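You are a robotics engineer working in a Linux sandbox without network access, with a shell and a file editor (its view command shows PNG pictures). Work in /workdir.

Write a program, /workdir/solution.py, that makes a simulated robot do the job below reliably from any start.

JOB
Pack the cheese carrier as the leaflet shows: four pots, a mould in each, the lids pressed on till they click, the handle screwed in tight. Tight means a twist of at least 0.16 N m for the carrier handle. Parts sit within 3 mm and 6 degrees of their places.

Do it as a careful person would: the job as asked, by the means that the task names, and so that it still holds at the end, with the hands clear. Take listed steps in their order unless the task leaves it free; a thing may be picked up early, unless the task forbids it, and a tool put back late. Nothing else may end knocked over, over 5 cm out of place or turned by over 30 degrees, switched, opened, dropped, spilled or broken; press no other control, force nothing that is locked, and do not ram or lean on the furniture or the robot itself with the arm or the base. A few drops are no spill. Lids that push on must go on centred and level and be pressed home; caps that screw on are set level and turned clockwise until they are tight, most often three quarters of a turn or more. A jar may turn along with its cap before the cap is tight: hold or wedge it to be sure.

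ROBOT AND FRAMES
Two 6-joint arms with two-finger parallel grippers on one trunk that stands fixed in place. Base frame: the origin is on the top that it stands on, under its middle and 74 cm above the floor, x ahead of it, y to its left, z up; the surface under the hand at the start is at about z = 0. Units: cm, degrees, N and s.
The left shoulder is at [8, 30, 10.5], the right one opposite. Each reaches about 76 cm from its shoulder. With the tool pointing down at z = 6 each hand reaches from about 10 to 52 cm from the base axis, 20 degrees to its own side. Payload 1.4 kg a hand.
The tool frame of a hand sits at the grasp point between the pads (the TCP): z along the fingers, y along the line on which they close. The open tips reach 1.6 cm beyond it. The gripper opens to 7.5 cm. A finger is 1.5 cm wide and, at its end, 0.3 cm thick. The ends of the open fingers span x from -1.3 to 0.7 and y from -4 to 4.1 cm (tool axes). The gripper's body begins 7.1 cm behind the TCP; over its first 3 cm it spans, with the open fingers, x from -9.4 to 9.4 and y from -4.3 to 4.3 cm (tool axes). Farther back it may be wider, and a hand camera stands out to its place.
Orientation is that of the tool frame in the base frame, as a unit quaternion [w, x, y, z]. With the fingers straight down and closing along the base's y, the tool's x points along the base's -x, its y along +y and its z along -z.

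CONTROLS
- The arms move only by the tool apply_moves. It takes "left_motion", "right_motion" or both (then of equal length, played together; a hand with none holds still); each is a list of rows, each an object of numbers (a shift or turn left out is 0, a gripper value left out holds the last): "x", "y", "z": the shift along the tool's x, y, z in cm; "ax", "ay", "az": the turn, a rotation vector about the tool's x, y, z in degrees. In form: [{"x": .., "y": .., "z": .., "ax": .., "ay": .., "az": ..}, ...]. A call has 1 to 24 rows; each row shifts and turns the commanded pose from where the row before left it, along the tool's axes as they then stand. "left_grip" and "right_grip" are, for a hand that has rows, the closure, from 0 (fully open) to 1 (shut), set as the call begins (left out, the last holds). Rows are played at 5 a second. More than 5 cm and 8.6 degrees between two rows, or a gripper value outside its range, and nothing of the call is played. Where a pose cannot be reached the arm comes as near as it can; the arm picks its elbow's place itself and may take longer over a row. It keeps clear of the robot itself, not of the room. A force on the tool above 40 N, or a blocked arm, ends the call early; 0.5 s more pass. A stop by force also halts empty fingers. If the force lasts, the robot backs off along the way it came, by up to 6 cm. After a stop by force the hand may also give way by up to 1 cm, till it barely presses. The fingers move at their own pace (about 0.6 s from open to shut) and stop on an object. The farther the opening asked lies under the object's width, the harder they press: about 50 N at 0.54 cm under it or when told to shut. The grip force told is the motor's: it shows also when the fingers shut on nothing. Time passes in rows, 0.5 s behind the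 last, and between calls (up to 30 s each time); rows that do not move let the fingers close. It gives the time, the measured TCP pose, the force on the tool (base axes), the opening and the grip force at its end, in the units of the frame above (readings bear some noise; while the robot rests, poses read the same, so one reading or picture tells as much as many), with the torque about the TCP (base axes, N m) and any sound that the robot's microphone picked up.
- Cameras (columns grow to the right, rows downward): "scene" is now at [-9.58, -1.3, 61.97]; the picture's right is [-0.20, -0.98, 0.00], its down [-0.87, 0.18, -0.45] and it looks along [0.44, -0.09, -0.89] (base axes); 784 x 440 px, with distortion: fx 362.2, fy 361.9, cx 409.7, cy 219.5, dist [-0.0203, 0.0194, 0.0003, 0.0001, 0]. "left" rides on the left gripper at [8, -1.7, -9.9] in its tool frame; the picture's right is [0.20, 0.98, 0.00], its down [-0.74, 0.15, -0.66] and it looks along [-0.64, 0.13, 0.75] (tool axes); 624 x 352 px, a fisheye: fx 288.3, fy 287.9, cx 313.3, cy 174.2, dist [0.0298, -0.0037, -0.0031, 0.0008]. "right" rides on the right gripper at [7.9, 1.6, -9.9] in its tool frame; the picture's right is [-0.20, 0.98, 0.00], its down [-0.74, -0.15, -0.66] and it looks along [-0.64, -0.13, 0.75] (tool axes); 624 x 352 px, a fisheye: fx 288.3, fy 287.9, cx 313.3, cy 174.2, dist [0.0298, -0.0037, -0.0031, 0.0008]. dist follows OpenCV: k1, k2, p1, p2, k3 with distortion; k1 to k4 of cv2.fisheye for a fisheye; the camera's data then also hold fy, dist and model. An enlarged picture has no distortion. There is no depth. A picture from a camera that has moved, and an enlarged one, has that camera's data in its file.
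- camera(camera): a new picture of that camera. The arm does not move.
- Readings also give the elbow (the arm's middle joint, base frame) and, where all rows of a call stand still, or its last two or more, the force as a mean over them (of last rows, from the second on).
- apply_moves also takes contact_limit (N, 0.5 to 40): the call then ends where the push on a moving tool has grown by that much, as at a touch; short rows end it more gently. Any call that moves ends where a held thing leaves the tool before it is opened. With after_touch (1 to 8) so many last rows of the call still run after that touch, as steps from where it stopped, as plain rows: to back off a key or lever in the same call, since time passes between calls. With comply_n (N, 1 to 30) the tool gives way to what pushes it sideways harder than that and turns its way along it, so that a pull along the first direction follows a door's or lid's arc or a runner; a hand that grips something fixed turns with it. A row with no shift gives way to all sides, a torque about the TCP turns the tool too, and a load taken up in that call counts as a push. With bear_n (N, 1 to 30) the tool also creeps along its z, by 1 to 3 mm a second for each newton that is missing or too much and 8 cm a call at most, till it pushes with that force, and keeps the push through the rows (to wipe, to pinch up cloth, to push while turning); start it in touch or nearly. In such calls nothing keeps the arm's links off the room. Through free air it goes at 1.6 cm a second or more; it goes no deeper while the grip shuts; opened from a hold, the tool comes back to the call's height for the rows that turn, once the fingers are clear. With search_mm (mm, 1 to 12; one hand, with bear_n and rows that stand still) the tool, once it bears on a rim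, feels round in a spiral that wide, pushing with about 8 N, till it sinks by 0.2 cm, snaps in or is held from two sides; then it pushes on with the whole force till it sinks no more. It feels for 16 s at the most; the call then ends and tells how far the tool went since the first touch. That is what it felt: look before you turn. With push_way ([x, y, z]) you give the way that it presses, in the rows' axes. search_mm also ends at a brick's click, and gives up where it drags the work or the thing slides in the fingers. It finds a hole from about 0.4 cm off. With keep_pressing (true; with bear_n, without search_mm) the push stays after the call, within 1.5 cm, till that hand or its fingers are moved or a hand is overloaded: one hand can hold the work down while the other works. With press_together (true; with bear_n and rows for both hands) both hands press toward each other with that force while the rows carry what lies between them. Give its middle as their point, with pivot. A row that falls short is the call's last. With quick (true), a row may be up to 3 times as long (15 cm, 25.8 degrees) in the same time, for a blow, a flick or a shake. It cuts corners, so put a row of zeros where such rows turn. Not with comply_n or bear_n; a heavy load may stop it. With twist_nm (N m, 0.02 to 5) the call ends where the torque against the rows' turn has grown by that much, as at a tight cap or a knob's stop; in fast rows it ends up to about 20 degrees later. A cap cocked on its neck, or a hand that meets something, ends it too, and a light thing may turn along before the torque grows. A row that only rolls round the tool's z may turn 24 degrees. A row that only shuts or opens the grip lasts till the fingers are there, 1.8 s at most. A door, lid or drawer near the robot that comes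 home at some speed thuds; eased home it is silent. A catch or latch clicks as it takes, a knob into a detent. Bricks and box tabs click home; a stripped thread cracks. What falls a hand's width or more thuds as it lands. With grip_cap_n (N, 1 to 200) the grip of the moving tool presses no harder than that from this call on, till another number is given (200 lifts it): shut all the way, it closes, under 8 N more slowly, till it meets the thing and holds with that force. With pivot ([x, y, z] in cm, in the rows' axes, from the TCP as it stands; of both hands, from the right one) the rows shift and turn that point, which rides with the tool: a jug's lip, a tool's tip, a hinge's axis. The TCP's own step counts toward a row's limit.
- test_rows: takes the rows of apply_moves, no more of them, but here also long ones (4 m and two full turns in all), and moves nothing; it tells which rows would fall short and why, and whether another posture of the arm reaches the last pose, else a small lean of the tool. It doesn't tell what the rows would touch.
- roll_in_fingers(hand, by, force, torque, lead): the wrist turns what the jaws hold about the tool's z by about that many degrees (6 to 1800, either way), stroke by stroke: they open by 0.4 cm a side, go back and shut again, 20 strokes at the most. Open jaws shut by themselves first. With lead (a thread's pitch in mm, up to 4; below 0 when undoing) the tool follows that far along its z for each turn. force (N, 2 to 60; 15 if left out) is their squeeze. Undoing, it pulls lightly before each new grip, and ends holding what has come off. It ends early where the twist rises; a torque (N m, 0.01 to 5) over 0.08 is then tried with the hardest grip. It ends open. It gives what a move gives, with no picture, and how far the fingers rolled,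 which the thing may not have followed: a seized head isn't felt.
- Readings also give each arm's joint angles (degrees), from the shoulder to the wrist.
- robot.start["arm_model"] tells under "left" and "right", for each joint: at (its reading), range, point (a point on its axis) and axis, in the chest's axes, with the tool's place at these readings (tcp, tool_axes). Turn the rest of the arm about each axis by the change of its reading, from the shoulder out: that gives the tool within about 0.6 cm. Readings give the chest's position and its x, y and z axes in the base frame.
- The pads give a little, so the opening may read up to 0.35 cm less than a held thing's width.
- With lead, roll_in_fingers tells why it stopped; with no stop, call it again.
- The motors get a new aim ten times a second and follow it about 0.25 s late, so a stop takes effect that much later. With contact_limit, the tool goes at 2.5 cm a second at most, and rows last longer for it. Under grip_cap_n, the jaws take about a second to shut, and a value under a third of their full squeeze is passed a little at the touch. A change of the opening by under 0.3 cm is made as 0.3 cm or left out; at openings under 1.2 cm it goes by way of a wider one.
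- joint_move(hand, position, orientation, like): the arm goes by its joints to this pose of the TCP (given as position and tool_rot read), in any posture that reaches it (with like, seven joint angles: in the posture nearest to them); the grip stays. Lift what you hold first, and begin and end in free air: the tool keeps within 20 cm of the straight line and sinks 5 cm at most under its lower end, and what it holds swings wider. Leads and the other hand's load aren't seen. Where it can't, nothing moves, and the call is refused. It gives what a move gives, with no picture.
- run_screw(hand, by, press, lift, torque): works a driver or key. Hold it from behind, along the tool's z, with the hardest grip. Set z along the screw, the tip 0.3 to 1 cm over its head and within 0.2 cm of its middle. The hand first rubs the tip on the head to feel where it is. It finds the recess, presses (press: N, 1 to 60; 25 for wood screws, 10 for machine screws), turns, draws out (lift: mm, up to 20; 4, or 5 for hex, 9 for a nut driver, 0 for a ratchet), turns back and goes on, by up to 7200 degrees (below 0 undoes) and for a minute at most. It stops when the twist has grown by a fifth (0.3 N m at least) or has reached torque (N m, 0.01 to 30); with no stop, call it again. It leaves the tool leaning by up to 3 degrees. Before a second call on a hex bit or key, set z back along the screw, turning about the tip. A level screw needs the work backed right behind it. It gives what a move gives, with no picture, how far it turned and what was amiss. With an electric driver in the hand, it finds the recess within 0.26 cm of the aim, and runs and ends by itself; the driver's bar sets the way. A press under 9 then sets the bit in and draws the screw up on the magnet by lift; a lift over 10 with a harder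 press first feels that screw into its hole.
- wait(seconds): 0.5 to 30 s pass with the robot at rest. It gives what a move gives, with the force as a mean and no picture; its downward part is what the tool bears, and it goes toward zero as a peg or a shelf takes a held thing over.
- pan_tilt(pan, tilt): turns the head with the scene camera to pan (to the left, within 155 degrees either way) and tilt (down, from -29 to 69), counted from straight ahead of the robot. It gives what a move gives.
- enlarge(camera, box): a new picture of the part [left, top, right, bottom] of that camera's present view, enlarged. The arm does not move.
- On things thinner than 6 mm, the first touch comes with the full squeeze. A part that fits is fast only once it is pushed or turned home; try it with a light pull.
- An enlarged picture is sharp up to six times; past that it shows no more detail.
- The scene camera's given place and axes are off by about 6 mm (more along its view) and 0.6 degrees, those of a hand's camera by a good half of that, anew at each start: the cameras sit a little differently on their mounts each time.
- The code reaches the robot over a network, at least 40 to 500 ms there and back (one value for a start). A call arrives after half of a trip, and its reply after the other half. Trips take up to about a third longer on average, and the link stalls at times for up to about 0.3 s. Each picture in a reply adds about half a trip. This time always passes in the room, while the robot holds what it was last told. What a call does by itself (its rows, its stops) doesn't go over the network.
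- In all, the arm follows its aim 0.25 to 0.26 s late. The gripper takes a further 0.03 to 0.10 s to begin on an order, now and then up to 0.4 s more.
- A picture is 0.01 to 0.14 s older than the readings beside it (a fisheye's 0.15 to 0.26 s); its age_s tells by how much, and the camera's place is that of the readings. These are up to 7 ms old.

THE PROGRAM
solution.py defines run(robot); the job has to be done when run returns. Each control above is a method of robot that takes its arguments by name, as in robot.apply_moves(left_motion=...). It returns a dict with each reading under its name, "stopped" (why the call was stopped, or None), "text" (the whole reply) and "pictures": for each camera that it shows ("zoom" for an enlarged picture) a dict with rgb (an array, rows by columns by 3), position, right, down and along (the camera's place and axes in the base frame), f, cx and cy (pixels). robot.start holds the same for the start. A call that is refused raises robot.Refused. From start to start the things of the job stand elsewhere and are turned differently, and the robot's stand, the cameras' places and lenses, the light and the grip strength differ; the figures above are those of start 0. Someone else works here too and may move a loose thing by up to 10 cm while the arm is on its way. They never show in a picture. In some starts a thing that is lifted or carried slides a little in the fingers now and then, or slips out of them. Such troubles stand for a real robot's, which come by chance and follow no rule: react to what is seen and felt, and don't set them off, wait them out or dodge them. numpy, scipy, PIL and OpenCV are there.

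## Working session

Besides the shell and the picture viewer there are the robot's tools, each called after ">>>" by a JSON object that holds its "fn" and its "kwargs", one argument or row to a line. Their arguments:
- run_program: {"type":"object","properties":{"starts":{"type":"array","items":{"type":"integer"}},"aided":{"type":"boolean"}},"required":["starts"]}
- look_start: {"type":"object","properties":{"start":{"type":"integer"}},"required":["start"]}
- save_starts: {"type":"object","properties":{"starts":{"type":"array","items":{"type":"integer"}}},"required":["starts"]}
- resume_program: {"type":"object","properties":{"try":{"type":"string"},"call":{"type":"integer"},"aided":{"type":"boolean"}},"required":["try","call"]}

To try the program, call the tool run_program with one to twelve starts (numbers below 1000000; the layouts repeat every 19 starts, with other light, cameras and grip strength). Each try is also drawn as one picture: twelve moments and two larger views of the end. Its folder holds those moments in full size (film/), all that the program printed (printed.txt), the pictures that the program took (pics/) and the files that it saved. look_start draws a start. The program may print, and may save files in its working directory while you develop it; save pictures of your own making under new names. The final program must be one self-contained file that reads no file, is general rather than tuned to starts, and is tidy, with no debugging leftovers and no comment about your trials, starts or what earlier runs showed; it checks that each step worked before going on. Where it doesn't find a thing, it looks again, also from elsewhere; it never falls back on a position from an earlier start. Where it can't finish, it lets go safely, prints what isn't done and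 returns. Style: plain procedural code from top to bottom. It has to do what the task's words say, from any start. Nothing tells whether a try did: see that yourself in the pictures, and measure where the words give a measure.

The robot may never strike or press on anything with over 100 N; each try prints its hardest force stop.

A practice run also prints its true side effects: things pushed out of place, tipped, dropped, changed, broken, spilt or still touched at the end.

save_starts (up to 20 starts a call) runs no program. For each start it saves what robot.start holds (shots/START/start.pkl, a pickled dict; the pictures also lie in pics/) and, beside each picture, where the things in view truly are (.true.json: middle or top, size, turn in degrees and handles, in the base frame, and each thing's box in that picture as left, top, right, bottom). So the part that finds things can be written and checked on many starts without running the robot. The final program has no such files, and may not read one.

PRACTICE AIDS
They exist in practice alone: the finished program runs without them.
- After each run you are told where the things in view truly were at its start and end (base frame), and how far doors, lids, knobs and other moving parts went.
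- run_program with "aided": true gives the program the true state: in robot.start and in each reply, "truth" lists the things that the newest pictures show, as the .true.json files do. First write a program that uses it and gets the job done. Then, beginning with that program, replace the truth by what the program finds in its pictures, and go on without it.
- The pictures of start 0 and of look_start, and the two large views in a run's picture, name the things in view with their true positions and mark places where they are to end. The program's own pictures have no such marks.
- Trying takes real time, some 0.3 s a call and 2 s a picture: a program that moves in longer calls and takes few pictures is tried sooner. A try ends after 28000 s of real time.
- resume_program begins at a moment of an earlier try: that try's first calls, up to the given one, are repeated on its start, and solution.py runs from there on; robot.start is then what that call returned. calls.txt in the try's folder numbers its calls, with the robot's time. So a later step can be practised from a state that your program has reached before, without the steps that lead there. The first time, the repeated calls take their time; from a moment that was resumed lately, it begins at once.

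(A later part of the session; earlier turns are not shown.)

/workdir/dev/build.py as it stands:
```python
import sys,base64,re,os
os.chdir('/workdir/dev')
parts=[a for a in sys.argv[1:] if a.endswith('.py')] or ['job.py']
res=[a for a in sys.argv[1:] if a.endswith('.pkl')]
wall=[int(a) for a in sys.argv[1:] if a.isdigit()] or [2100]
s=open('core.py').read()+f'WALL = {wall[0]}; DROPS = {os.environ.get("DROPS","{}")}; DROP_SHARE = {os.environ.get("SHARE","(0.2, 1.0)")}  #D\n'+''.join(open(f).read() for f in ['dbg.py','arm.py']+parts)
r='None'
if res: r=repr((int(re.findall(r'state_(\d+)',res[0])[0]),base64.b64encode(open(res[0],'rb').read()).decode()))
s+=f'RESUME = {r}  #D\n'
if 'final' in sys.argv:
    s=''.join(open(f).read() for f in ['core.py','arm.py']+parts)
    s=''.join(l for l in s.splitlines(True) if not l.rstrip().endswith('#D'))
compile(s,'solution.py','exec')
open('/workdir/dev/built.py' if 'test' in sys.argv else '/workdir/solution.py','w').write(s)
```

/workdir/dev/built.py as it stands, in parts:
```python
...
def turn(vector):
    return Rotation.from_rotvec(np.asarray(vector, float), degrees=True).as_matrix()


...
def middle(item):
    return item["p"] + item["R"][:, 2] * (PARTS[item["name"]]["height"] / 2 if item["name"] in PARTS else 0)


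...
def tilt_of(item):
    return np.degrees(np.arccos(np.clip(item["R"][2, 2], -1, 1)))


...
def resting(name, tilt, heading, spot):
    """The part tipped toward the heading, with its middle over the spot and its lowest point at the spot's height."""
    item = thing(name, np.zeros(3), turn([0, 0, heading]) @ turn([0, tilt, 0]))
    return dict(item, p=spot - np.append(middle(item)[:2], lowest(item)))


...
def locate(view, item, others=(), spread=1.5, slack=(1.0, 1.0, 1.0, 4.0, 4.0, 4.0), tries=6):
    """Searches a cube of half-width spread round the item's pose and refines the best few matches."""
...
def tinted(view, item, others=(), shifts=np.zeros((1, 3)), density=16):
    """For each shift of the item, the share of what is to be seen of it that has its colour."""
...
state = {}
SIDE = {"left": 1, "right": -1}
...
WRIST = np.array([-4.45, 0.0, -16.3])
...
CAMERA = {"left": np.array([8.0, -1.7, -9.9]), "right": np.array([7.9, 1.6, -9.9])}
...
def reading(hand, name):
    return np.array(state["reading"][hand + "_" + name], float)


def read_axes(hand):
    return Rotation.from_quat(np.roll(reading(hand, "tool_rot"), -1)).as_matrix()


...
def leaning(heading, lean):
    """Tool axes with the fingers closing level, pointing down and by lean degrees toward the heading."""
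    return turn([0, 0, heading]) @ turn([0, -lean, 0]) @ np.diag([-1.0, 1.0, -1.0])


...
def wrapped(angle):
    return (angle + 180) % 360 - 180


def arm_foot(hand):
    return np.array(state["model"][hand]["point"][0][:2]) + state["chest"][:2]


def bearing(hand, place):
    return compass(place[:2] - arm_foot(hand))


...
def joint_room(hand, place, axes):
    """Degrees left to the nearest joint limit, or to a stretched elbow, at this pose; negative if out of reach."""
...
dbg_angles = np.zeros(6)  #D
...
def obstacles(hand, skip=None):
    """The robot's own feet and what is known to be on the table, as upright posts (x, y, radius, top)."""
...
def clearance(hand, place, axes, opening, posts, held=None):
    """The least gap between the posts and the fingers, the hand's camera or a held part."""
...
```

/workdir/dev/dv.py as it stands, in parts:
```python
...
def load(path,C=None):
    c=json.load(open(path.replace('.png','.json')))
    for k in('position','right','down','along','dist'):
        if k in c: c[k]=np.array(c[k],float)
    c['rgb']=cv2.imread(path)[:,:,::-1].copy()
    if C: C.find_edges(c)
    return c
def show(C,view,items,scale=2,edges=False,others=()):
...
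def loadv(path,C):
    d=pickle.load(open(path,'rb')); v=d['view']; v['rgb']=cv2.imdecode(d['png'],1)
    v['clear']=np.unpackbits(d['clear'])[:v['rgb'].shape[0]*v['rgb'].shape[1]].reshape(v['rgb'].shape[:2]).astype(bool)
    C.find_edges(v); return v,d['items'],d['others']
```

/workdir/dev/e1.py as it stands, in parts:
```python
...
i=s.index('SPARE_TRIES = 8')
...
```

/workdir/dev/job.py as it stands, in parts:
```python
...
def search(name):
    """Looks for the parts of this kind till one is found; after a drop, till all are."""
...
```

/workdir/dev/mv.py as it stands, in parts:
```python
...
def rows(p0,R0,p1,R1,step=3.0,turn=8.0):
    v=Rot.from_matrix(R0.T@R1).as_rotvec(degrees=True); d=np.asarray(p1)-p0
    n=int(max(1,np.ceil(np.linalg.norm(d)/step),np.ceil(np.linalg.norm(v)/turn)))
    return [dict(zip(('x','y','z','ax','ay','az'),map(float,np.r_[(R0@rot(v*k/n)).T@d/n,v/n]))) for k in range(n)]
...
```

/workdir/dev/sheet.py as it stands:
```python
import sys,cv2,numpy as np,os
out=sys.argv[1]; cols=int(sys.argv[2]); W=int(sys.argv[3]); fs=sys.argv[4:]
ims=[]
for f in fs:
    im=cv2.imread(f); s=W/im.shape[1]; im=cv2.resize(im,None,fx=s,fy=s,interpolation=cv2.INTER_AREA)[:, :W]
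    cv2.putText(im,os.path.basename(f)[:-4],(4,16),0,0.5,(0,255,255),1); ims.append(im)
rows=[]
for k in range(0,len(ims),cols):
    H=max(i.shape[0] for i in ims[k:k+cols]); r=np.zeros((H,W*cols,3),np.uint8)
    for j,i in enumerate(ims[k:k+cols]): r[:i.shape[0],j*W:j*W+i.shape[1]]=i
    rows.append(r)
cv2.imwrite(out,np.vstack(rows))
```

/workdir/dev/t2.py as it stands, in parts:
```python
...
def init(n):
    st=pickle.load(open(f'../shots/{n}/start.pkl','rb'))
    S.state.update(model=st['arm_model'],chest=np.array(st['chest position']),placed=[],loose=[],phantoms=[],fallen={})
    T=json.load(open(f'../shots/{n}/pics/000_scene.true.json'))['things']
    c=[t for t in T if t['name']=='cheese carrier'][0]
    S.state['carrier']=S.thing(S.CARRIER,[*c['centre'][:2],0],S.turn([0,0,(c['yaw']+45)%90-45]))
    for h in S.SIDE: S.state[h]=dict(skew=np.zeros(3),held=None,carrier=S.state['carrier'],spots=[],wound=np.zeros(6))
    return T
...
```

View /tmp/s1.jpg

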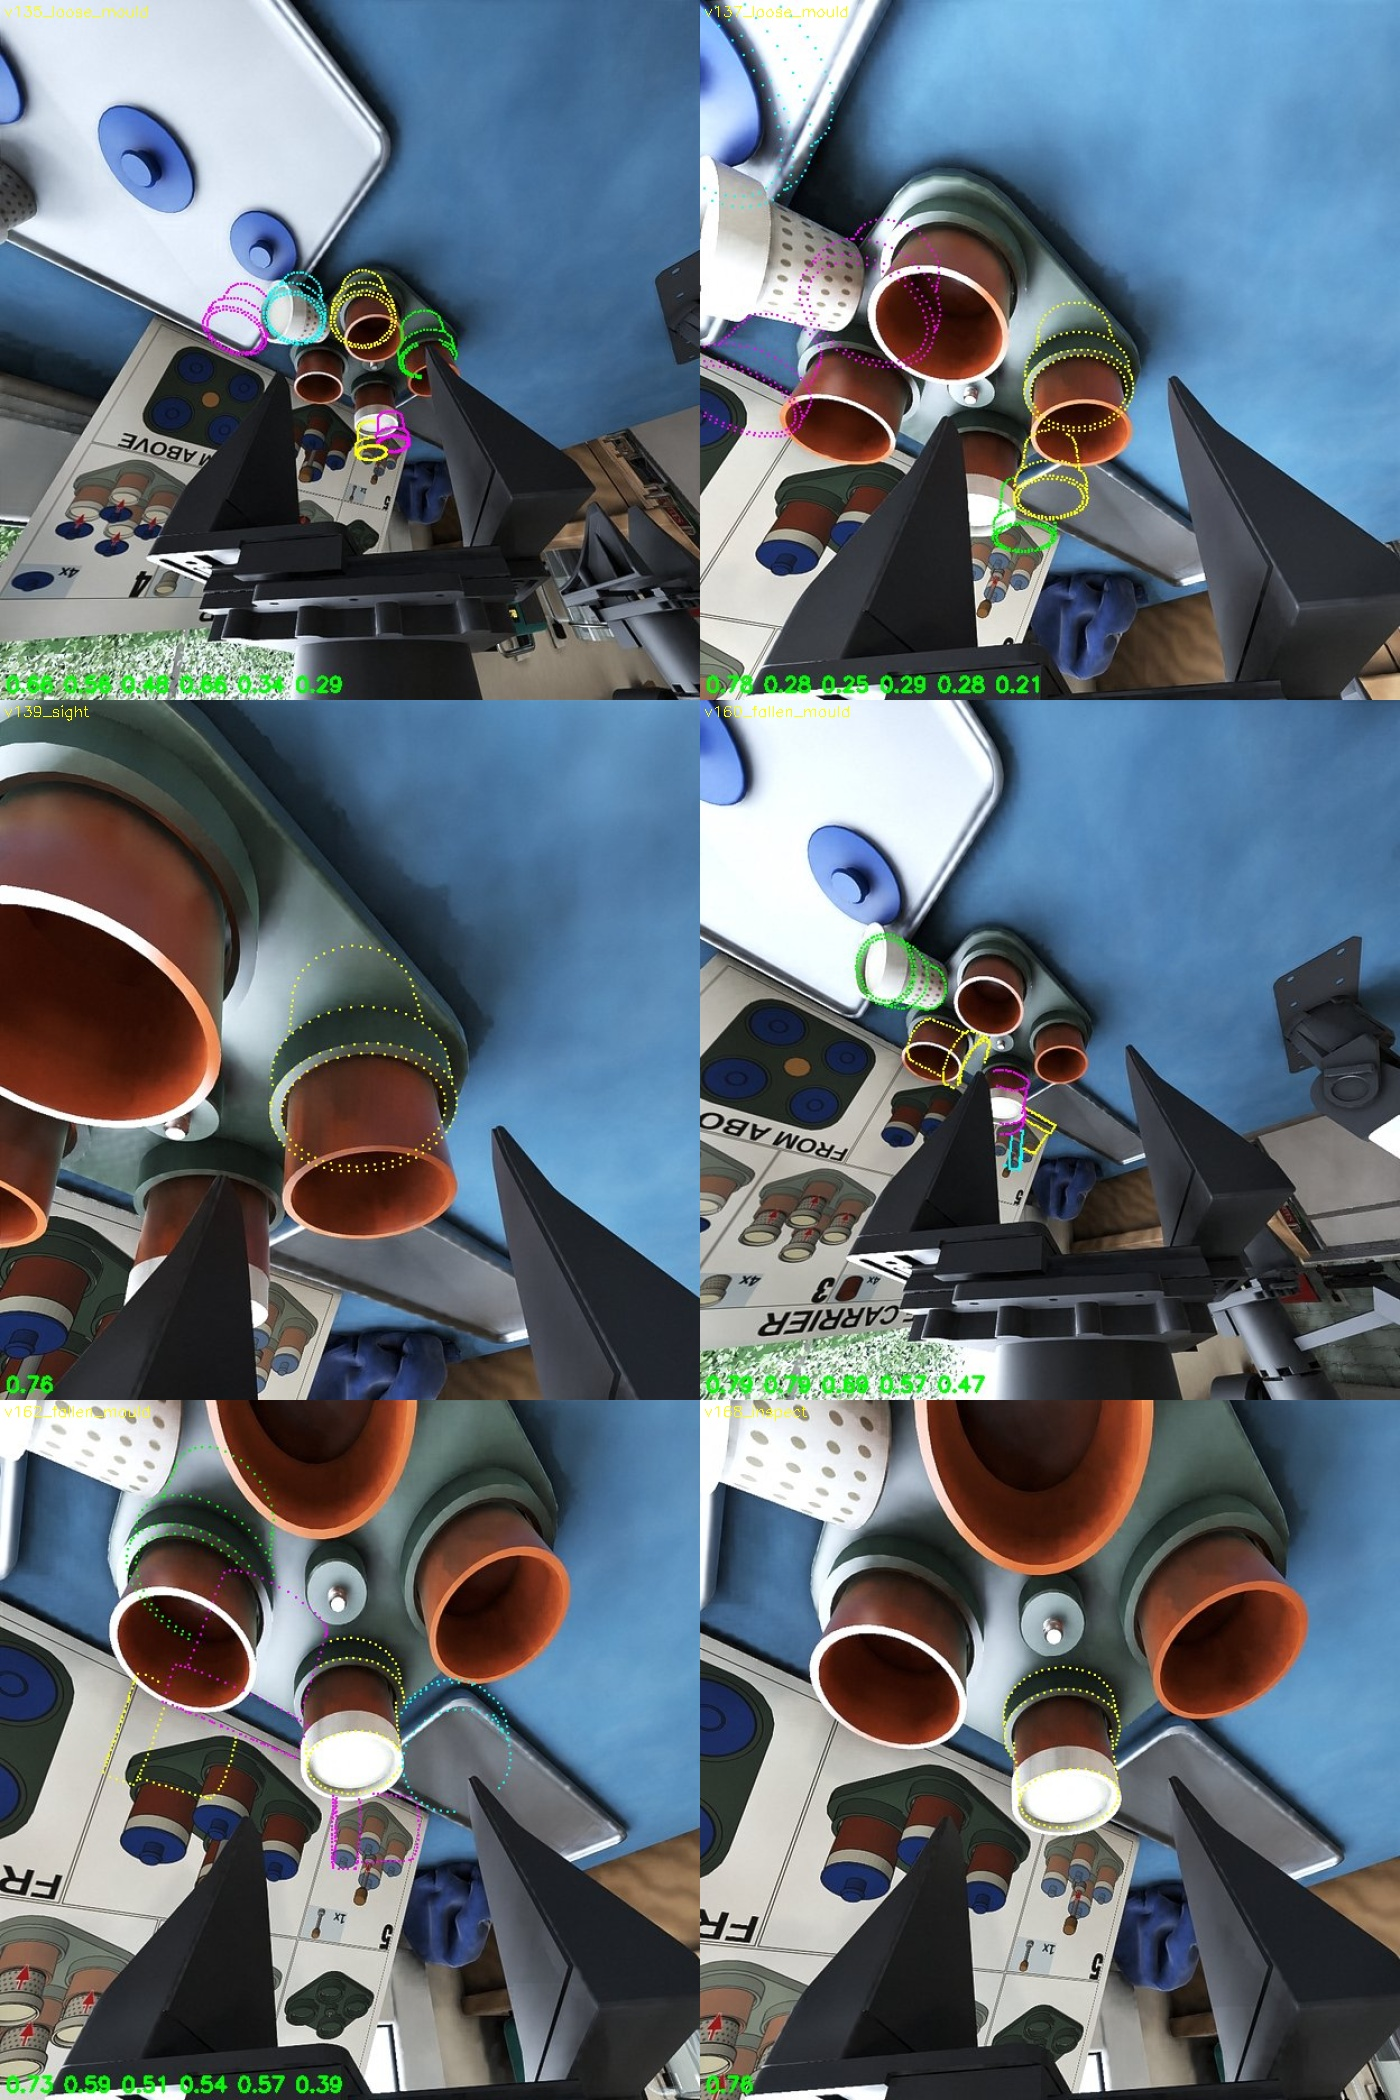

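```bash
cd /workdir/dev; python build.py test; cat > t6.py <<'E'
from t2 import *
import glob
R='../runs/014_start52/'
for f in ['v135_loose_mould','v137_loose_mould','v160_fallen_mould','v162_fallen_mould']:
    d=pickle.load(open(R+f+'.pkl','rb')); v,items,others=loadv(R+f+'.pkl',S)
    S.state['placed']=d['placed']
    for t in d['truth']:
        if 'mould' in t['name'] and t['tilt']>5: print(f,t['centre'],t['tilt'],t['yaw'],t.get('foot_top_z')); T=t
    best=[]
    for tl in (50,65,80):
      for h in range(210,330,15):
        it=S.resting('mould',tl,h,np.array([*T['centre'][:2],0.7]))
        best.append(S.locate(v,it,[],1.5,(2,2,2,15,15,15)))
    best.sort(key=S.worth,reverse=True)
    for b in best[:4]: print('   ',S.middle(b),b['R'][:,2],round(S.tilt_of(b)),round(b['fit'],2),b['count'],S.tinted(v,b))
    print('  phantoms',[(round(i['fit'],2),round(float(S.tinted(v,i)[0]),2)) for i in items])
    cv2.imwrite('/tmp/'+f+'.jpg',show(S,v,best[:1],1,True))
E
timeout 500 python t6.py; python sheet.py /tmp/s1.jpg 2 780 /tmp/v135_loose_mould.jpg /tmp/v137_loose_mould.jpg /tmp/v160_fallen_mould.jpg /tmp/v162_fallen_mould.jpg
```

```text
BEGAN 06:07:16
v135_loose_mould [33.9, -5.7, 3.3] 61 -45.0 [-1.1, 7.7]
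    [33.9  -5.89  3.88] [-0.03 -0.88  0.48] 61 0.8 177 [1.]
    [33.91 -5.87  3.87] [-0.03 -0.88  0.48] 62 0.8 176 [1.]
    [35.4  -5.    1.77] [-0.02 -0.92  0.39] 67 0.74 176 [1.]
    [34.57 -5.6   3.28] [-0.09 -0.9   0.44] 64 0.73 178 [1.]
  phantoms [(0.66, 0.85), (0.56, 0.94), (0.48, 0.94), (0.66, 0.52), (0.34, 0.29), (0.29, 1.0)]
v137_loose_mould [33.9, -5.7, 3.3] 61 -45.0 [-1.1, 7.7]
    [33.63 -5.91  4.15] [-0.03 -0.87  0.5 ] 60 0.72 114 [1.]
    [33.71 -6.35  4.36] [-0.18 -0.79  0.58] 54 0.52 110 [1.]
    [33.7  -6.35  4.38] [-0.17 -0.79  0.58] 54 0.49 106 [1.]
    [33.   -6.33  5.26] [ 0.17 -0.9   0.39] 67 0.47 76 [0.95]
  phantoms [(0.78, 0.35), (0.28, 0.52), (0.25, 0.7), (0.29, 0.94), (0.28, 0.75), (0.21, 0.56)]
v160_fallen_mould [33.9, -5.7, 3.3] 60 -45.0 [-1.1, 7.7]
    [35.33 -5.91  2.46] [ 0.02 -0.9   0.43] 65 0.68 165 [1.]
    [35.28 -5.96  2.93] [-0.06 -0.91  0.41] 66 0.61 181 [1.]
    [35.21 -5.82  2.93] [-0.43 -0.57  0.7 ] 46 0.59 165 [1.]
    [35.26 -5.91  2.7 ] [-0.27 -0.67  0.69] 46 0.58 175 [1.]
  phantoms [(0.79, 0.85), (0.79, 0.73), (0.69, 0.66), (0.57, 1.0), (0.47, 0.6)]
v162_fallen_mould [33.9, -5.7, 3.3] 60 -45.0 [-1.1, 7.7]
    [33.81 -5.45  1.52] [ 0.   -0.99  0.16] 81 0.43 34 [0.48]
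    [33.76 -5.87  3.97] [-0.04 -0.86  0.51] 59 0.42 34 [0.48]
    [33.75 -5.88  4.02] [-0.05 -0.86  0.51] 59 0.4 33 [0.48]
    [35.45 -5.66  0.28] [-0.15 -0.98  0.16] 81 0.41 44 [0.77]
  phantoms [(0.73, 0.52), (0.59, 0.65), (0.51, 0.84), (0.54, 0.52), (0.57, 0.94), (0.39, 0.77)]
```

View /tmp/s1.jpg

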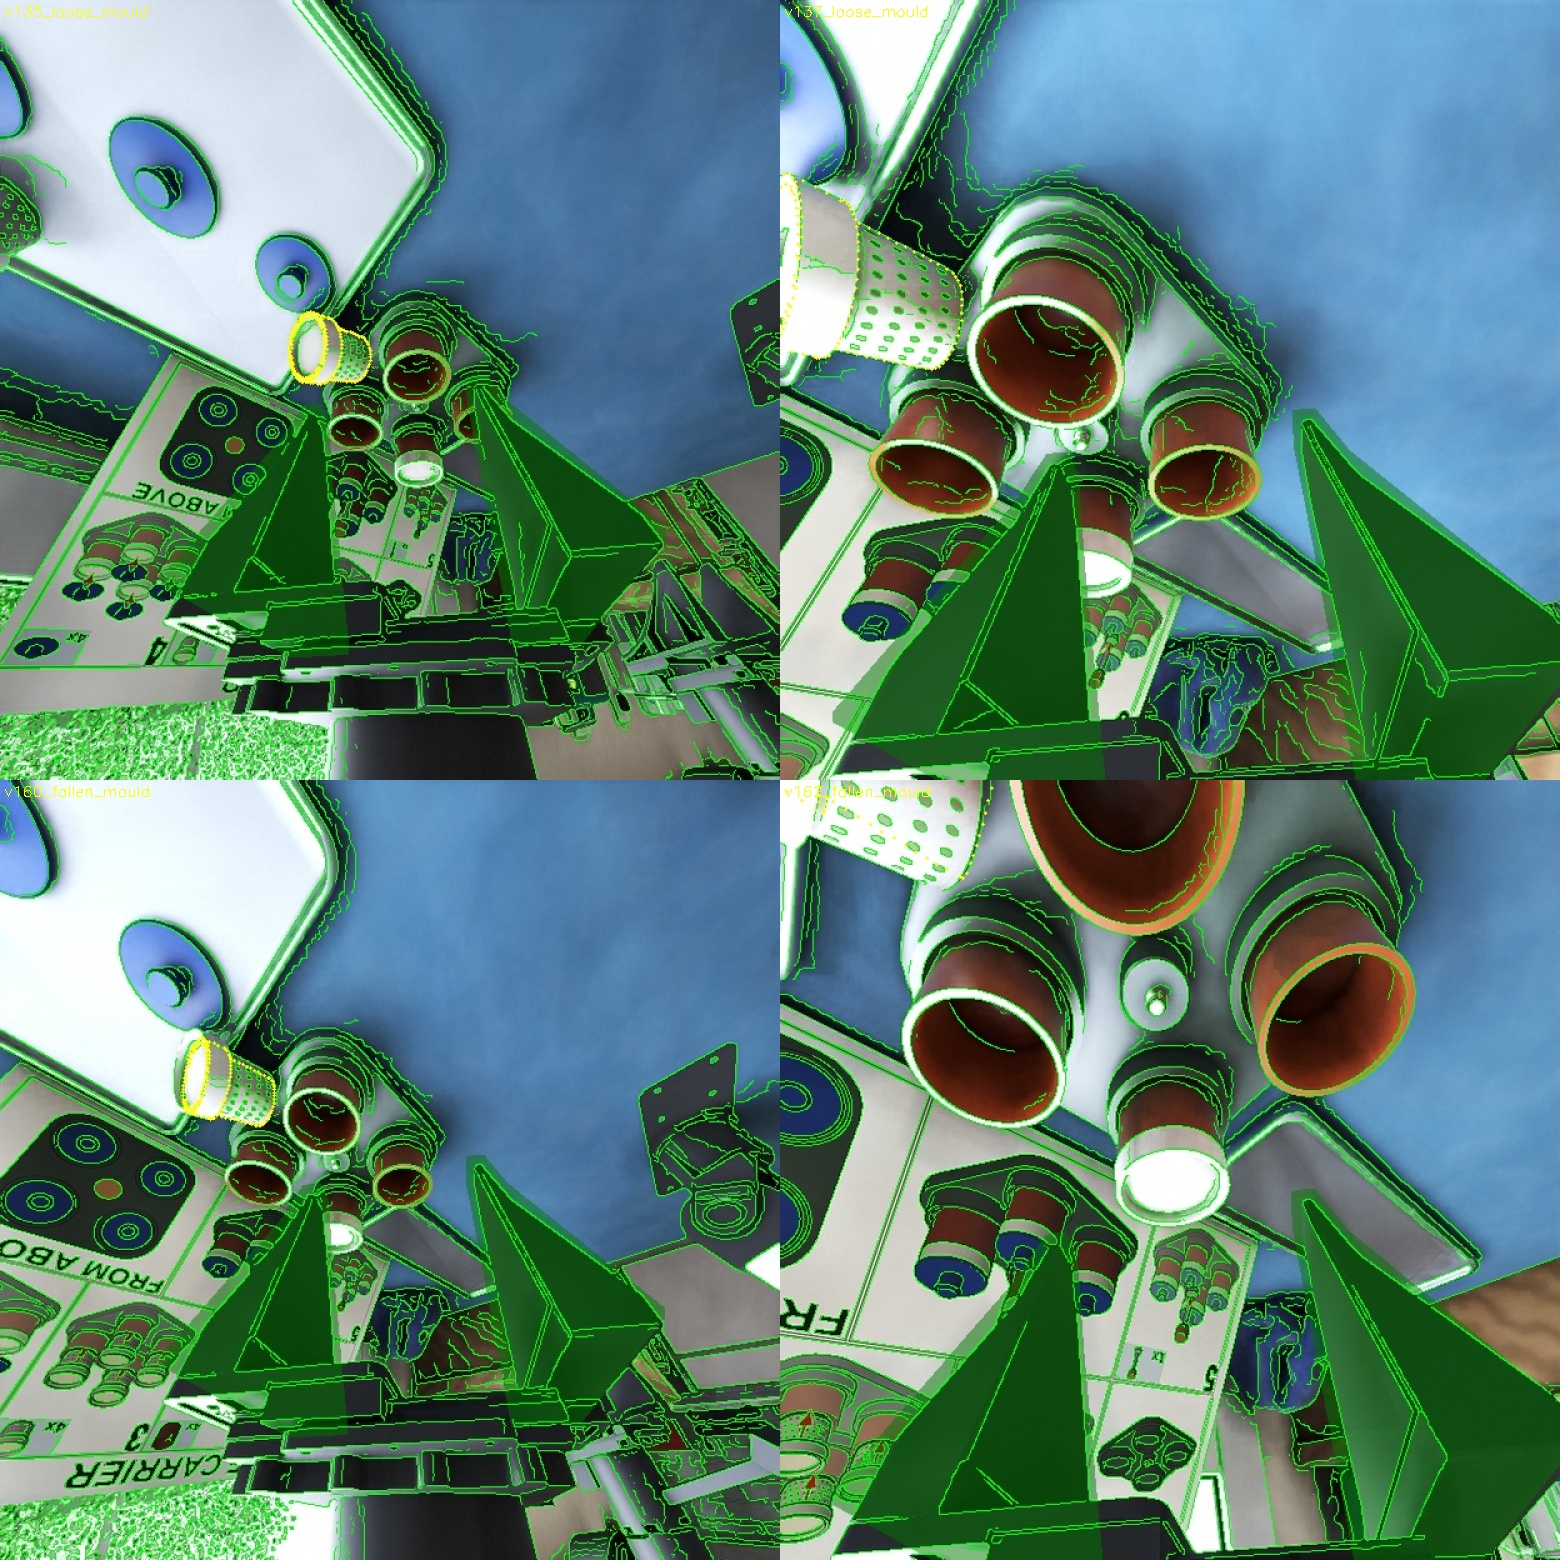

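```bash
cd /workdir/dev; cat > probe.py <<'E'

def run(robot):
    start = robot.start
    state.update(robot=robot, reading=start, model=start["arm_model"], chest=np.array(start["chest position"]), heard="")
    for hand in SIDE:
        state[hand] = dict(skew=np.zeros(3))
    rng = np.random.default_rng(1); out = []; hand = "right"
    print(arm_foot(hand), start["arm_model"][hand])
    for k in range(6000):
        if len(out) >= 420: break
        p = np.array([rng.uniform(-6, 32), rng.uniform(-56, 6), rng.uniform(1, 12)])
        h = bearing(hand, p) + rng.uniform(-110, 110); lean = rng.uniform(-35, 60); A = leaning(h, lean)
        w = p + A @ WRIST
        if np.linalg.norm(w[:2] - arm_foot(hand)) > 20 and np.linalg.norm(p[:2]) > 22 and np.linalg.norm(p[:2] - arm_foot(hand)) > 20: continue
        room = joint_room(hand, p, A)
        if room < 3: continue
        q = dbg_angles.copy()
        place, axes = reading(hand, "position"), read_axes(hand); rows = []
        b = bearing(hand, p)
        for goal, ga in ((np.append(arm_foot(hand), 14) + turn([0, 0, b]) @ [28, 0, 0], leaning(b, 10)), (p, A)):
            spin = Rotation.from_matrix(axes.T @ ga).as_rotvec(degrees=True)
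            rows.append(dict(zip(("x", "y", "z", "ax", "ay", "az"), np.append((goal - place) @ axes, spin).tolist())))
            place, axes = goal, ga
        try:
            r = robot.test_rows(right_motion=rows)
        except robot.Refused as e:
            print(e); continue
        if len(out) < 4: print(r["text"])
        out.append((p, h, lean, q, room, r["text"]))
    pickle.dump(out, open("probe.pkl", "wb"))
E
python build.py probe.py 900
```

```text
(no output)
```

>>> {"fn": "run_program", "kwargs": {
  "starts": [7],
  "aided": true
}}

```text
start 7: the program ran to its end; ended at 47 s after 420 calls; force stops 0; side effects: none; picture: runs/015_start7/film.png
truly, at the start (base frame, cm): cheese carrier middle [32.3, 4.0, 1.9], turned -90.0 degrees; cheese pot middle [39.1, 44.1, 3.1], turned -90.0 degrees; cheese mould middle [39.8, -10.9, 3.2], turned -90.0 degrees; cheese pot middle [39.1, 35.7, 3.1], turned -90.0 degrees; cheese mould middle [39.8, -19.3, 3.2], turned -90.0 degrees; cheese pot middle [37.8, 26.9, 3.1], turned -156.0 degrees; cheese mould middle [39.8, -27.7, 3.2], turned -90.0 degrees; cheese pot middle [39.1, 18.9, 3.1], turned -90.0 degrees; cheese mould middle [39.8, -36.1, 3.2], turned -90.0 degrees; cheese lid middle [31.3, -10.9, 1.7], turned -90.0 degrees; cheese lid middle [31.3, -19.3, 1.7], turned -90.0 degrees; cheese lid middle [31.3, -27.7, 1.7], turned -90.0 degrees; cheese lid middle [31.3, -36.1, 1.7], turned -90.0 degrees; carrier handle middle [23.7, -25.1, 2.1], turned -97.0 degrees; steel tray middle [39.1, 31.5, 0.7], turned -90.0 degrees; steel tray middle [31.8, -23.5, 0.7], turned -90.0 degrees
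truly, at the end (base frame, cm): cheese carrier middle [32.3, 4.0, 1.9], turned -90.0 degrees; cheese pot middle [39.1, 44.1, 3.1], turned -90.0 degrees; cheese mould middle [39.8, -10.9, 3.2], turned -90.0 degrees; cheese pot middle [39.1, 35.7, 3.1], turned -90.0 degrees; cheese mould middle [39.8, -19.3, 3.2], turned -90.0 degrees; cheese pot middle [37.8, 26.9, 3.1], turned -156.0 degrees; cheese mould middle [39.8, -27.7, 3.2], turned -90.0 degrees; cheese pot middle [39.1, 18.9, 3.1], turned -90.0 degrees; cheese mould middle [39.8, -36.1, 3.2], turned -90.0 degrees; cheese lid middle [31.3, -10.9, 1.7], turned -90.0 degrees; cheese lid middle [31.3, -19.3, 1.7], turned -90.0 degrees; cheese lid middle [31.3, -27.7, 1.7], turned -90.0 degrees; cheese lid middle [31.3, -36.1, 1.7], turned -90.0 degrees; carrier handle middle [23.7, -25.1, 2.1], turned -97.0 degrees; steel tray middle [39.1, 31.5, 0.7], turned -90.0 degrees; steel tray middle [31.8, -23.5, 0.7], turned -90.0 degrees
BEGAN 06:09:14
[  5.99 -29.98] {'at': [0.39, 26.6, 0.0, 72.75, 83.17, 89.68, 0.37], 'range': [[-148.0, 173.0], [-88.0, 118.0], [0.0, 0.0], [2.0, 175.0], [-88.0, 88.0], [2.0, 178.0], [-118.0, 118.0]], 'point': [[6.0, -30.0, -4.09], [8.0, -29.98, 0.0], [8.0, -29.98, 0.0], [19.82, -29.9, 23.61], [44.97, -29.73, 25.55], [48.59, -29.71, 17.99], [44.49, -29.72, 14.63]], 'axis': [[0.0, 0.0, 1.0], [-0.0068, 1.0, 0.0], [0.0, 0.0, 0.0], [-0.0068, 1.0, 0.0], [-0.0068, 1.0, 0.0], [-0.999, -0.0067, 0.0438], [-0.0438, 0.0053, -0.999]], 'slides': [False, False, False, False, False, False, False], 'tcp': [39.52, -29.65, 1.74], 'tool_axes': [[-0.999, -0.0003, 0.0438], [-0.0001, 1.0, 0.0053], [-0.0438, 0.0053, -0.999]]}
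right hand would fall short: row 2 (row 2: the arm would meet the robot's body; short by 3.6 cm and 28.0 degrees; no clear posture reaches the last pose from here; it does with the tool turned by [-10.0, 11.0, -1.0] degrees about the base axes)
every row is in reach
every row is in reach
every row is in reach
```

```bash
cd /workdir/dev; cat > t7.py <<'E'
from t2 import *
init(7)
D=pickle.load(open('../runs/015_start7/probe.pkl','rb'))
import re,collections
foot=S.arm_foot('right'); rows=[]
for p,h,l,q,room,t in D:
    m=re.search(r'row 2: ([^;]*);',t); why=m.group(1) if m else ('row1' if 'row 1' in t else 'ok')
    A=S.leaning(h,l); w=p+A@S.WRIST; cam=p+A@S.CAMERA['right']
    pts=np.array([(0,0,0),(9,0,-8.5),(-9,0,-8.5),S.CAMERA['right'],S.WRIST,(0,0,-13),(-8,0,-20)])@A.T+p
    rows.append((why,np.linalg.norm(pts[:,:2]-foot,axis=1),np.linalg.norm(pts[:,:2],axis=1),p,round(S.wrapped(h-S.bearing('right',p))),round(l),q,pts))
print(collections.Counter(r[0] for r in rows))
bad=[r for r in rows if 'body' in r[0] or 'itself' in r[0]]; ok=[r for r in rows if r[0]=='ok']
print('ok min foot',np.min([r[1] for r in ok],0),'chest',np.min([r[2] for r in ok],0))
for r in sorted(bad,key=lambda r:-r[1][4])[:45]: print(r[1].round(0),r[2].round(0),r[3].round(0),r[4],r[5],r[6].round(0))
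print('OK')
for r in sorted(ok,key=lambda r:r[1][4])[:16]: print(r[1].round(0),r[2].round(0),r[3].round(0),r[4],r[5],r[6].round(0))
E
python t7.py
```

```text
BEGAN 06:12:30
Counter({'ok': 206, "the arm would meet the robot's body": 114, 'row1': 100})
ok min foot [ 7.37  2.9  12.3   4.18  5.78  3.22  7.66] chest [7.69 2.87 6.7  3.31 8.67 8.65 6.41]
[36. 35. 40. 34. 40. 37. 42.] [ 7. 10. 11.  8. 10.  7. 14.] [ 4.  6. 11.] 77 -25 [108.  32.  76.  85. 112. -59.]
[31. 27. 40. 29. 38. 34. 42.] [ 5.  4. 15.  2. 13.  8. 18.] [5. 1. 7.] -43 -18 [83. 30. 85. 80. 80. 32.]
[30. 23. 40. 23. 37. 32. 41.] [10. 14. 12. 12. 11.  9. 13.] [10. -1.  4.] 20 -11 [ 87.  27.  94.  69.  93. -16.]
[35. 38. 35. 36. 36. 36. 36.] [ 8. 19.  7. 19. 14. 15. 14.] [6. 5. 7.] 93 39 [  79.   24.   91.   76.   52. -108.]
[36. 35. 37. 33. 35. 35. 36.] [ 8. 17.  7. 16.  9. 11.  8.] [6. 6. 4.] 77 23 [ 87.  19. 101.  56.  68. -80.]
[37. 35. 36. 37. 35. 35. 35.] [17.  7. 16.  8.  8.  8.  7.] [16.  5.  8.] -73 54 [ 91.  20.  99.  61. 144.  91.]
[26. 20. 37. 21. 35. 30. 39.] [ 8. 13.  9. 11.  8.  7. 11.] [ 8. -4.  3.] 13 -15 [ 90.  25. 100.  70.  92.  -9.]
[34. 38. 34. 39. 35. 35. 34.] [15.  9. 19. 10. 13. 11. 14.] [14.  3.  3.] -99 25 [ 80.  21. 101.  65. 114. 105.]
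[32. 32. 35. 30. 34. 33. 36.] [ 9. 15.  5. 13.  4.  6.  7.] [ 9.  2. 11.] 85 -20 [101.  19.  92.  78. 109. -67.]
[33. 24. 39. 26. 33. 30. 36.] [ 6.  6. 12.  5.  6.  3.  8.] [5. 3. 8.] -30 14 [ 92.  11. 102.  55.  97.  29.]
[34. 36. 34. 34. 33. 34. 34.] [14. 22.  5. 20.  8. 13.  5.] [13.  3.  3.] 99 -5 [ 87.  18. 108.  54.  95. -89.]
[23. 18. 34. 19. 33. 28. 38.] [ 9. 14.  5. 12.  4.  5.  8.] [ 5. -7.  7.] 9 -22 [95. 21. 99. 81. 92. -6.]
[33. 35. 32. 33. 31. 32. 32.] [ 8. 14.  3. 13.  1.  4.  5.] [ 8.  3. 10.] 105 -16 [103.  10. 104.  66. 106. -90.]
[28. 28. 31. 29. 30. 28. 32.] [ 5.  4. 15.  2. 13.  8. 17.] [ 5. -2.  8.] -82 -12 [ 77.   9. 109.  67.  79.  66.]
[24. 20. 32. 22. 29. 26. 32.] [ 8. 11. 13.  9. 10.  8. 13.] [ 5. -6.  6.] -50 -8 [ 81.   8. 112.  66.  85.  40.]
[30. 23. 32. 24. 26. 25. 26.] [ 9.  8. 11.  7.  6.  6.  6.] [ 9. -0.  1.] -43 36 [ 94.  -2. 137.  21. 118.  47.]
[25. 18. 30. 19. 25. 22. 27.] [ 7. 14.  9. 12.  7.  8.  7.] [ 5. -5.  7.] -37 16 [ 92.  -8. 122.  52. 100.  37.]
[24. 23. 27. 21. 25. 23. 26.] [10. 20.  3. 19.  8. 12.  6.] [ 8. -6.  6.] 71 9 [ 89.  -5. 123.  59.  81. -67.]
[32. 21. 32. 22. 24. 23. 24.] [7. 9. 7. 9. 7. 7. 7.] [ 6.  2. 10.] -25 47 [ 98. -17. 134.  22. 114.  25.]
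[21. 16. 27. 15. 23. 20. 26.] [11. 20.  3. 20.  8. 12.  5.] [ 6. -9.  9.] 48 5 [ 95.  -9. 120.  66.  87. -42.]
[23. 14. 29. 13. 23. 20. 26.] [10. 20.  3. 19.  9. 12.  6.] [ 6. -7.  5.] 28 12 [ 90.  -9. 130.  48.  84. -27.]
[29. 21. 29. 20. 23. 23. 23.] [ 7. 18.  7. 18. 14. 15. 14.] [ 7. -1.  4.] 40 44 [ 75. -11. 142.  20.  56. -44.]
[22. 24. 24. 22. 23. 22. 25.] [11. 18.  7. 18.  7. 10.  7.] [ 8. -8.  9.] 93 -8 [101.  -7. 121.  68.  98. -75.]
[14. 11. 23. 13. 23. 18. 27.] [44. 41. 53. 43. 53. 48. 57.] [ 10. -43.   5.] -47 -25 [-96.   3. 129.  71.  79.  24.]
[12. 10. 22. 10. 23. 18. 27.] [42. 40. 52. 40. 52. 48. 57.] [  7. -42.   2.] 44 -33 [-60.  12. 133.  67. 101. -18.]
[29. 17. 30. 16. 22. 21. 23.] [ 8. 17.  8. 16. 12. 13. 12.] [ 8. -1.  3.] 14 39 [ 82. -16. 146.  13.  79. -14.]
[ 9.  5. 21.  6. 20. 14. 25.] [34. 33. 38. 32. 38. 35. 40.] [ 15. -30.   2.] 16 -24 [  7.   0. 138.  66.  93.  -7.]
[ 7.  4. 19.  6. 19. 14. 24.] [35. 33. 44. 33. 44. 40. 49.] [ 12. -33.   8.] 0 -31 [-23.  -3. 132.  82.  90.   0.]
[13. 12. 20. 10. 19. 15. 23.] [18. 22. 14. 22. 14. 15. 15.] [  6. -17.   5.] 68 -22 [122.  -7. 137.  68. 103. -36.]
[11. 11. 18. 12. 18. 14. 23.] [24. 27. 13. 25. 12. 17.  8.] [ -3. -24.   1.] -77 -32 [105.   3. 144.  60.  72.  31.]
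[10.  3. 21.  5. 18. 13. 23.] [40. 34. 51. 36. 49. 43. 53.] [  5. -40.   5.] -3 -16 [-95. -10. 137.  69.  90.   2.]
[12.  4. 22.  6. 18. 14. 22.] [19. 26. 12. 24. 14. 18. 12.] [  7. -18.   3.] -11 -8 [ 83. -13. 140.  61.  89.   7.]
[10.  3. 21.  5. 18. 13. 23.] [23. 28. 18. 28. 19. 21. 18.] [ -1. -23.   7.] -1 -15 [137. -13. 133.  75.  90.   0.]
[ 7.  4. 18.  6. 18. 13. 23.] [30. 28. 39. 28. 39. 35. 43.] [ 13. -28.   7.] -31 -29 [ -1.  -6. 136.  80.  85.  10.]
[ 8.  6. 18.  5. 17. 12. 22.] [23. 27. 14. 26. 14. 18. 12.] [  6. -22.   4.] 42 -23 [115.  -8. 141.  69.  97. -17.]
[13.  6. 21.  5. 17. 13. 21.] [41. 32. 50. 33. 45. 41. 49.] [ -1. -41.   5.] 25 -1 [-118.  -21.  138.   64.   90.  -18.]
[12.  3. 21.  5. 17. 12. 21.] [42. 34. 51. 36. 47. 43. 51.] [  6. -42.   3.] -6 -2 [-91. -19. 142.  59.  90.   4.]
[ 9.  2. 20.  4. 17. 12. 21.] [39. 33. 50. 34. 47. 42. 51.] [ 10. -38.   3.] 3 -13 [-62. -13. 143.  63.  90.  -1.]
[ 8.  3. 19.  3. 16. 11. 21.] [34. 34. 38. 32. 37. 35. 39.] [ 14. -32.   9.] 24 -15 [  1. -19. 134.  80.  93. -11.]
[12. 13. 16. 11. 16. 13. 20.] [37. 35. 46. 35. 46. 42. 50.] [ -3. -37.   6.] 94 -30 [-94. -12. 142.  71. 111. -42.]
[14. 15. 16. 16. 16. 14. 19.] [44. 46. 41. 47. 41. 42. 40.] [  5. -44.   4.] -105 -31 [-142.  -10.  147.   60.   64.   54.]
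[ 7.  6. 16.  5. 16. 11. 21.] [29. 32. 17. 30. 18. 23. 13.] [ 12. -26.   5.] 63 -30 [ 75.  -8. 144.  72. 101. -19.]
[14. 14. 19. 15. 16. 14. 18.] [44. 40. 49. 42. 46. 44. 49.] [ 13. -42.   6.] -72 -2 [-78. -24. 139.  67.  88.  55.]
[ 6.  5. 16.  7. 16. 11. 20.] [34. 30. 46. 32. 45. 40. 50.] [ 12. -32.   8.] -55 -25 [-54. -15. 138.  81.  82.  18.]
[18.  8. 22.  7. 15. 13. 16.] [47. 38. 51. 37. 45. 43. 46.] [ 17. -44.   5.] 17 27 [-55. -36. 148.  43.  81. -19.]
OK
[ 7.  5. 13.  5.  6.  3.  8.] [26. 35. 22. 36. 27. 30. 26.] [ -0. -26.  11.] -17 21 [154. -57. 137.  80.  98.  21.]
[10.  3. 16.  4. 10.  7. 13.] [36. 28. 42. 27. 37. 34. 39.] [ 15. -33.   8.] -15 14 [-18. -45. 140.  71.  93.  14.]
[16.  7. 18.  9. 10.  9. 10.] [46. 33. 47. 33. 38. 37. 39.] [ 17. -42.   7.] -24 40 [-32. -53. 152.  49. 115.  33.]
[13. 10. 16. 11. 11. 10. 11.] [29. 21. 32. 20. 26. 24. 27.] [ 17. -23.   3.] -45 30 [ 49. -44. 154.  55. 116.  58.]
[ 9.  5. 17.  6. 11.  8. 14.] [25. 27. 26. 25. 25. 25. 26.] [ 12. -22.   4.] -28 9 [ 50. -40. 150.  62.  93.  23.]
[19. 12. 17. 10. 12. 12. 12.] [49. 38. 47. 37. 39. 39. 38.] [  3. -49.   1.] 36 58 [-135.  -37.  167.   24.   36.  -59.]
[12. 18. 12. 16. 12. 13. 12.] [32. 43. 26. 43. 33. 36. 31.] [ 18. -27.   8.] 100 19 [   9.  -33.  137.   81.   72. -107.]
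[12. 16. 15. 17. 12. 12. 13.] [43. 42. 45. 43. 43. 42. 44.] [ 11. -41.  10.] -86 12 [-70. -34. 133.  80. 102.  82.]
[15. 12. 17. 14. 12. 12. 13.] [34. 22. 37. 22. 29. 27. 30.] [ 20. -27.   5.] -55 31 [ 30. -37. 147.  60. 119.  70.]
[21. 12. 19. 14. 13. 13. 12.] [25. 20. 23. 18. 20. 20. 20.] [ 20. -15.   8.] -33 58 [ 79. -46. 154.  37. 140.  48.]
[16. 13. 16. 12. 13. 13. 13.] [20. 18. 20. 20. 18. 18. 18.] [ -6. -19.   7.] 54 47 [101. -33. 145.  66.  43. -88.]
[21. 13. 19. 14. 13. 13. 12.] [40. 28. 37. 27. 28. 29. 27.] [ 27. -29.   4.] -34 59 [ 34. -41. 163.  24. 142.  50.]
[18.  8. 20. 10. 13. 12. 14.] [18. 23. 18. 21. 19. 20. 19.] [ 12. -13.  10.] -24 33 [ 81. -42. 138.  55. 107.  29.]
[13. 18. 15. 16. 13. 13. 14.] [24. 32. 17. 32. 21. 24. 18.] [ 14. -19.  10.] 100 3 [ 69. -32. 132.  80.  87. -85.]
[12. 13. 16. 14. 14. 12. 16.] [19. 19. 24. 18. 21. 20. 24.] [  7. -18.   9.] -81 -4 [ 64. -30. 135.  77.  87.  57.]
[14. 19. 14. 17. 14. 15. 14.] [42. 49. 38. 48. 42. 44. 40.] [ 18. -38.  10.] 98 17 [ -36.  -29.  130.   82.   73. -101.]
```

```bash
cd /workdir/dev; cat >> t7.py <<'E'
print('----')
def feats(p,h,l,q):
    A=S.leaning(h,l); posts=S.obstacles('right')[:3]
    w=p+A@S.WRIST
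    return S.clearance('right',p,A,7.5,posts[1:2]),S.clearance('right',p,A,7.5,posts[2:3]),np.linalg.norm(w[:2]-foot),np.linalg.norm(w[:2]),q[2],q[1],q[3]
F=np.array([feats(p,h,l,q) for p,h,l,q,room,t in D]); Y=np.array([{'ok':0,'row1':-1}.get(r[0],1) for r in rows])
for g in (0,1,2,3,4,5):
  for g2 in (0,1,2,3,4):
    rej=(F[:,0]<g)|(F[:,1]<g2); print(g,g2,((Y==1)&~rej).sum(),((Y==0)&rej).sum(),end=' | ')
  print()
rej=(F[:,0]<1)|(F[:,1]<2)
for k in np.nonzero((Y==1)&~rej)[0]: print(F[k].round(1),rows[k][3].round(0),rows[k][4:7], re.search(r'short by ([^;]*)',D[k][5]).group(1))
print([d[5] for d,y in zip(D,Y) if y<0][:3])
A=S.leaning(-104,-25); p=np.array([19.1,-15.5,2]); print(S.joint_room('right',p,A),S.dbg_angles,feats(p,-104,-25,S.dbg_angles))
E
python t7.py | sed -n '/----/,$p' | cut -c1-600; grep -nE "RIGHTING|body" ../runs/014_start40/printed.txt | cut -c1-420 | head -5
```

```text
----
0 0 26 32 | 0 1 25 39 | 0 2 25 42 | 0 3 23 50 | 0 4 23 61 | 
1 0 19 36 | 1 1 18 43 | 1 2 18 46 | 1 3 16 54 | 1 4 16 65 | 
2 0 10 43 | 2 1 9 50 | 2 2 9 52 | 2 3 7 60 | 2 4 7 71 | 
3 0 4 59 | 3 1 3 66 | 3 2 3 68 | 3 3 1 76 | 3 4 1 87 | 
4 0 3 83 | 4 1 2 90 | 4 2 2 92 | 4 3 1 100 | 4 4 1 108 | 
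5 0 1 94 | 5 1 1 100 | 5 2 1 101 | 5 3 0 109 | 5 4 0 117 | 
[  1.5  24.8  19.3  44.4 132.4  -3.3  82.4] [ 12. -33.   8.] (0, -31, array([-22.86,  -3.26, 132.39,  82.37,  89.94,   0.1 ])) 1.7 cm and 3.0 degrees
[  1.2   7.1  18.3  19.  133.4 -12.9  74.9] [ -1. -23.   7.] (-1, -15, array([137.06, -12.89, 133.38,  74.91,  89.9 ,   0.38])) 0.8 cm and 1.0 degrees
[  1.3  30.2  13.1  42.4 144.5 -32.5  65.6] [  3. -43.   5.] (-82, 10, array([-108.7 ,  -32.45,  144.47,   65.59,   99.47,   75.63])) 2.3 cm and 10.0 degrees
[  3.3   2.3  19.2  14.2 136.6  -6.9  67.8] [  6. -17.   5.] (68, -22, array([121.51,  -6.92, 136.62,  67.8 , 103.5 , -36.5 ])) 16.7 cm and 70.0 degrees
[  2.3  30.4  11.7  41.3 162.6 -37.9  36.9] [ 11. -47.   2.] (40, 53, array([-108.88,  -37.92,  162.59,   36.94,   39.61,  -66.64])) 4.1 cm and 15.0 degrees
[  1.4  28.5  11.2  38.3 153.  -54.5  35.5] [ -0. -50.  10.] (24, 58, array([-133.24,  -54.48,  153.01,   35.48,   50.21,  -31.72])) 1.2 cm and 8.0 degrees
[  1.2   5.6  18.5  12.2 143.5   3.4  60.3] [ -3. -24.   1.] (-77, -32, array([105.01,   3.44, 143.53,  60.3 ,  71.98,  30.97])) 2.1 cm and 8.0 degrees
[  2.   30.1  14.   44.4 151.5 -23.2  56. ] [ -2. -41.   2.] (104, -13, array([-90.19, -23.19, 151.48,  56.02, 101.81, -70.11])) 2.5 cm and 14.0 degrees
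[  2.1   5.3  13.6  18.  142.1 -29.6  69.7] [  7. -16.   7.] (109, -11, array([117.82, -29.64, 142.14,  69.7 , 100.51, -78.11])) 12.8 cm and 90.0 degrees
[  1.2  23.   16.3  37.1 133.7 -18.7  80. ] [ 14. -32.   9.] (24, -15, array([  1.2 , -18.72, 133.7 ,  80.  ,  93.02, -11.24])) 1.7 cm and 3.0 degrees
[ 22.2   2.2  34.6  12.6 100.8  21.1  64.5] [14.  3.  3.] (-99, 25, array([ 80.44,  21.06, 100.77,  64.51, 113.78, 105.41])) 4.7 cm and 37.0 degrees
[  2.7  32.7  15.9  46.4 138.7 -24.   66.6] [ 13. -42.   6.] (-72, -2, array([-77.84, -24.04, 138.7 ,  66.59,  88.23,  54.79])) 0.3 cm and 1.0 degrees
[  2.    7.8  10.5  21.2 133.  -40.1  82.1] [  7. -23.  11.] (2, 5, array([ 79.6 , -40.08, 132.97,  82.09,  89.89,  -1.2 ])) 2.5 cm and 1.0 degrees
[  2.3  32.4  22.6  52.5 132.7  12.1  66.9] [  7. -42.   2.] (44, -33, array([-59.9 ,  12.06, 132.66,  66.89, 101.29, -17.59])) 0.5 cm and 2.0 degrees
[  4.9  34.9  22.6  52.6 128.9   2.6  70.9] [ 10. -43.   5.] (-47, -25, array([-95.6 ,   2.6 , 128.9 ,  70.9 ,  79.35,  24.11])) 1.0 cm and 3.0 degrees
[  2.4  29.1  16.2  40.5 147.1  -9.8  60.5] [  5. -44.   4.] (-105, -31, array([-142.5 ,   -9.75,  147.08,   60.45,   64.12,   53.71])) 1.9 cm and 12.0 degrees
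[  2.9  32.7  14.1  44.6 147.5 -26.8  60.5] [  9. -44.   2.] (-96, 14, array([-77.06, -26.84, 147.5 ,  60.53, 103.85,  94.91])) 2.1 cm and 11.0 degrees
[  1.3  30.1  12.7  43.2 139.3 -32.3  76. ] [  5. -43.   7.] (-91, 20, array([-87.31, -32.31, 139.32,  76.05, 109.81,  98.77])) 1.6 cm and 9.0 degrees
["right hand would fall short: row 1, 2 (row 1: the arm would meet the robot's body; short by 8.4 cm and 19.0 degrees; no clear posture reaches the last pose from here)", "right hand would fall short: row 1, 2 (row 1: the arm would meet the robot's body; short by 10.3 cm and 24.0 degrees; another posture of the arm reaches the last pose)", "right hand would fall short: row 1, 2 (row 1: the arm would meet the robot's body; short by 9.6 cm and 21.0 degrees; no clear posture reaches the last pose from here)"]
-8.616221084813233 [ 19.96 -38.35 162.59  41.18  69.48 126.62] (1.5240012554607536, 14.457230825372942, np.float64(11.164667414998123), np.float64(30.853350170217244), np.float64(162.58782213783212), np.float64(-38.350934202719145), np.float64(41.176987796645335))
598:    RIGHTING handle [  2.13 -54.87   2.1 ] [ 0.16  0.99 -0.01] 260.7 0 [ 20.79 -10.36   1.75] [-0.23 -0.97  0.  ] 76.9 [-0.   -0.01 -1.  ]
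619:    RIGHTING handle [ 20.58 -10.36   1.72] [-0.24 -0.97  0.02] -103.76 -25 [ 31.11 -56.17   1.04] [0. 0. 1.] -46.18 [ 0.62 -0.65 -0.44]
620:#346 t=541.1 w=1082  right_motion=24 right_grip=0.4 -> [18.11, -19.28, 8.85] F [1.7, 0.3, 0.0] T [0.02, -0.02, 0.01] w 4.48 0.1  {'right hand out of reach, approached as far as the arm can': "row 20 (row 20: the arm would meet the robot's body; short by 0.1 cm and 6.0 degrees)"}
627:    RIGHTING handle [ 20.5  -10.27   1.72] [-0.23 -0.97  0.02] -103.48 -25 [ 31.11 -56.17   1.04] [0. 0. 1.] -46.18 [ 0.62 -0.65 -0.44]
628:#351 t=554.7 w=1105  right_motion=24 right_grip=0.4 -> [18.13, -19.21, 8.84] F [0.5, -0.3, -0.7] T [-0.05, 0.02, 0.02] w 4.48 0.0  {'right hand out of reach, approached as far as the arm can': "row 20 (row 20: the arm would meet the robot's body; short by 0.1 cm and 5.0 degrees)"}
```

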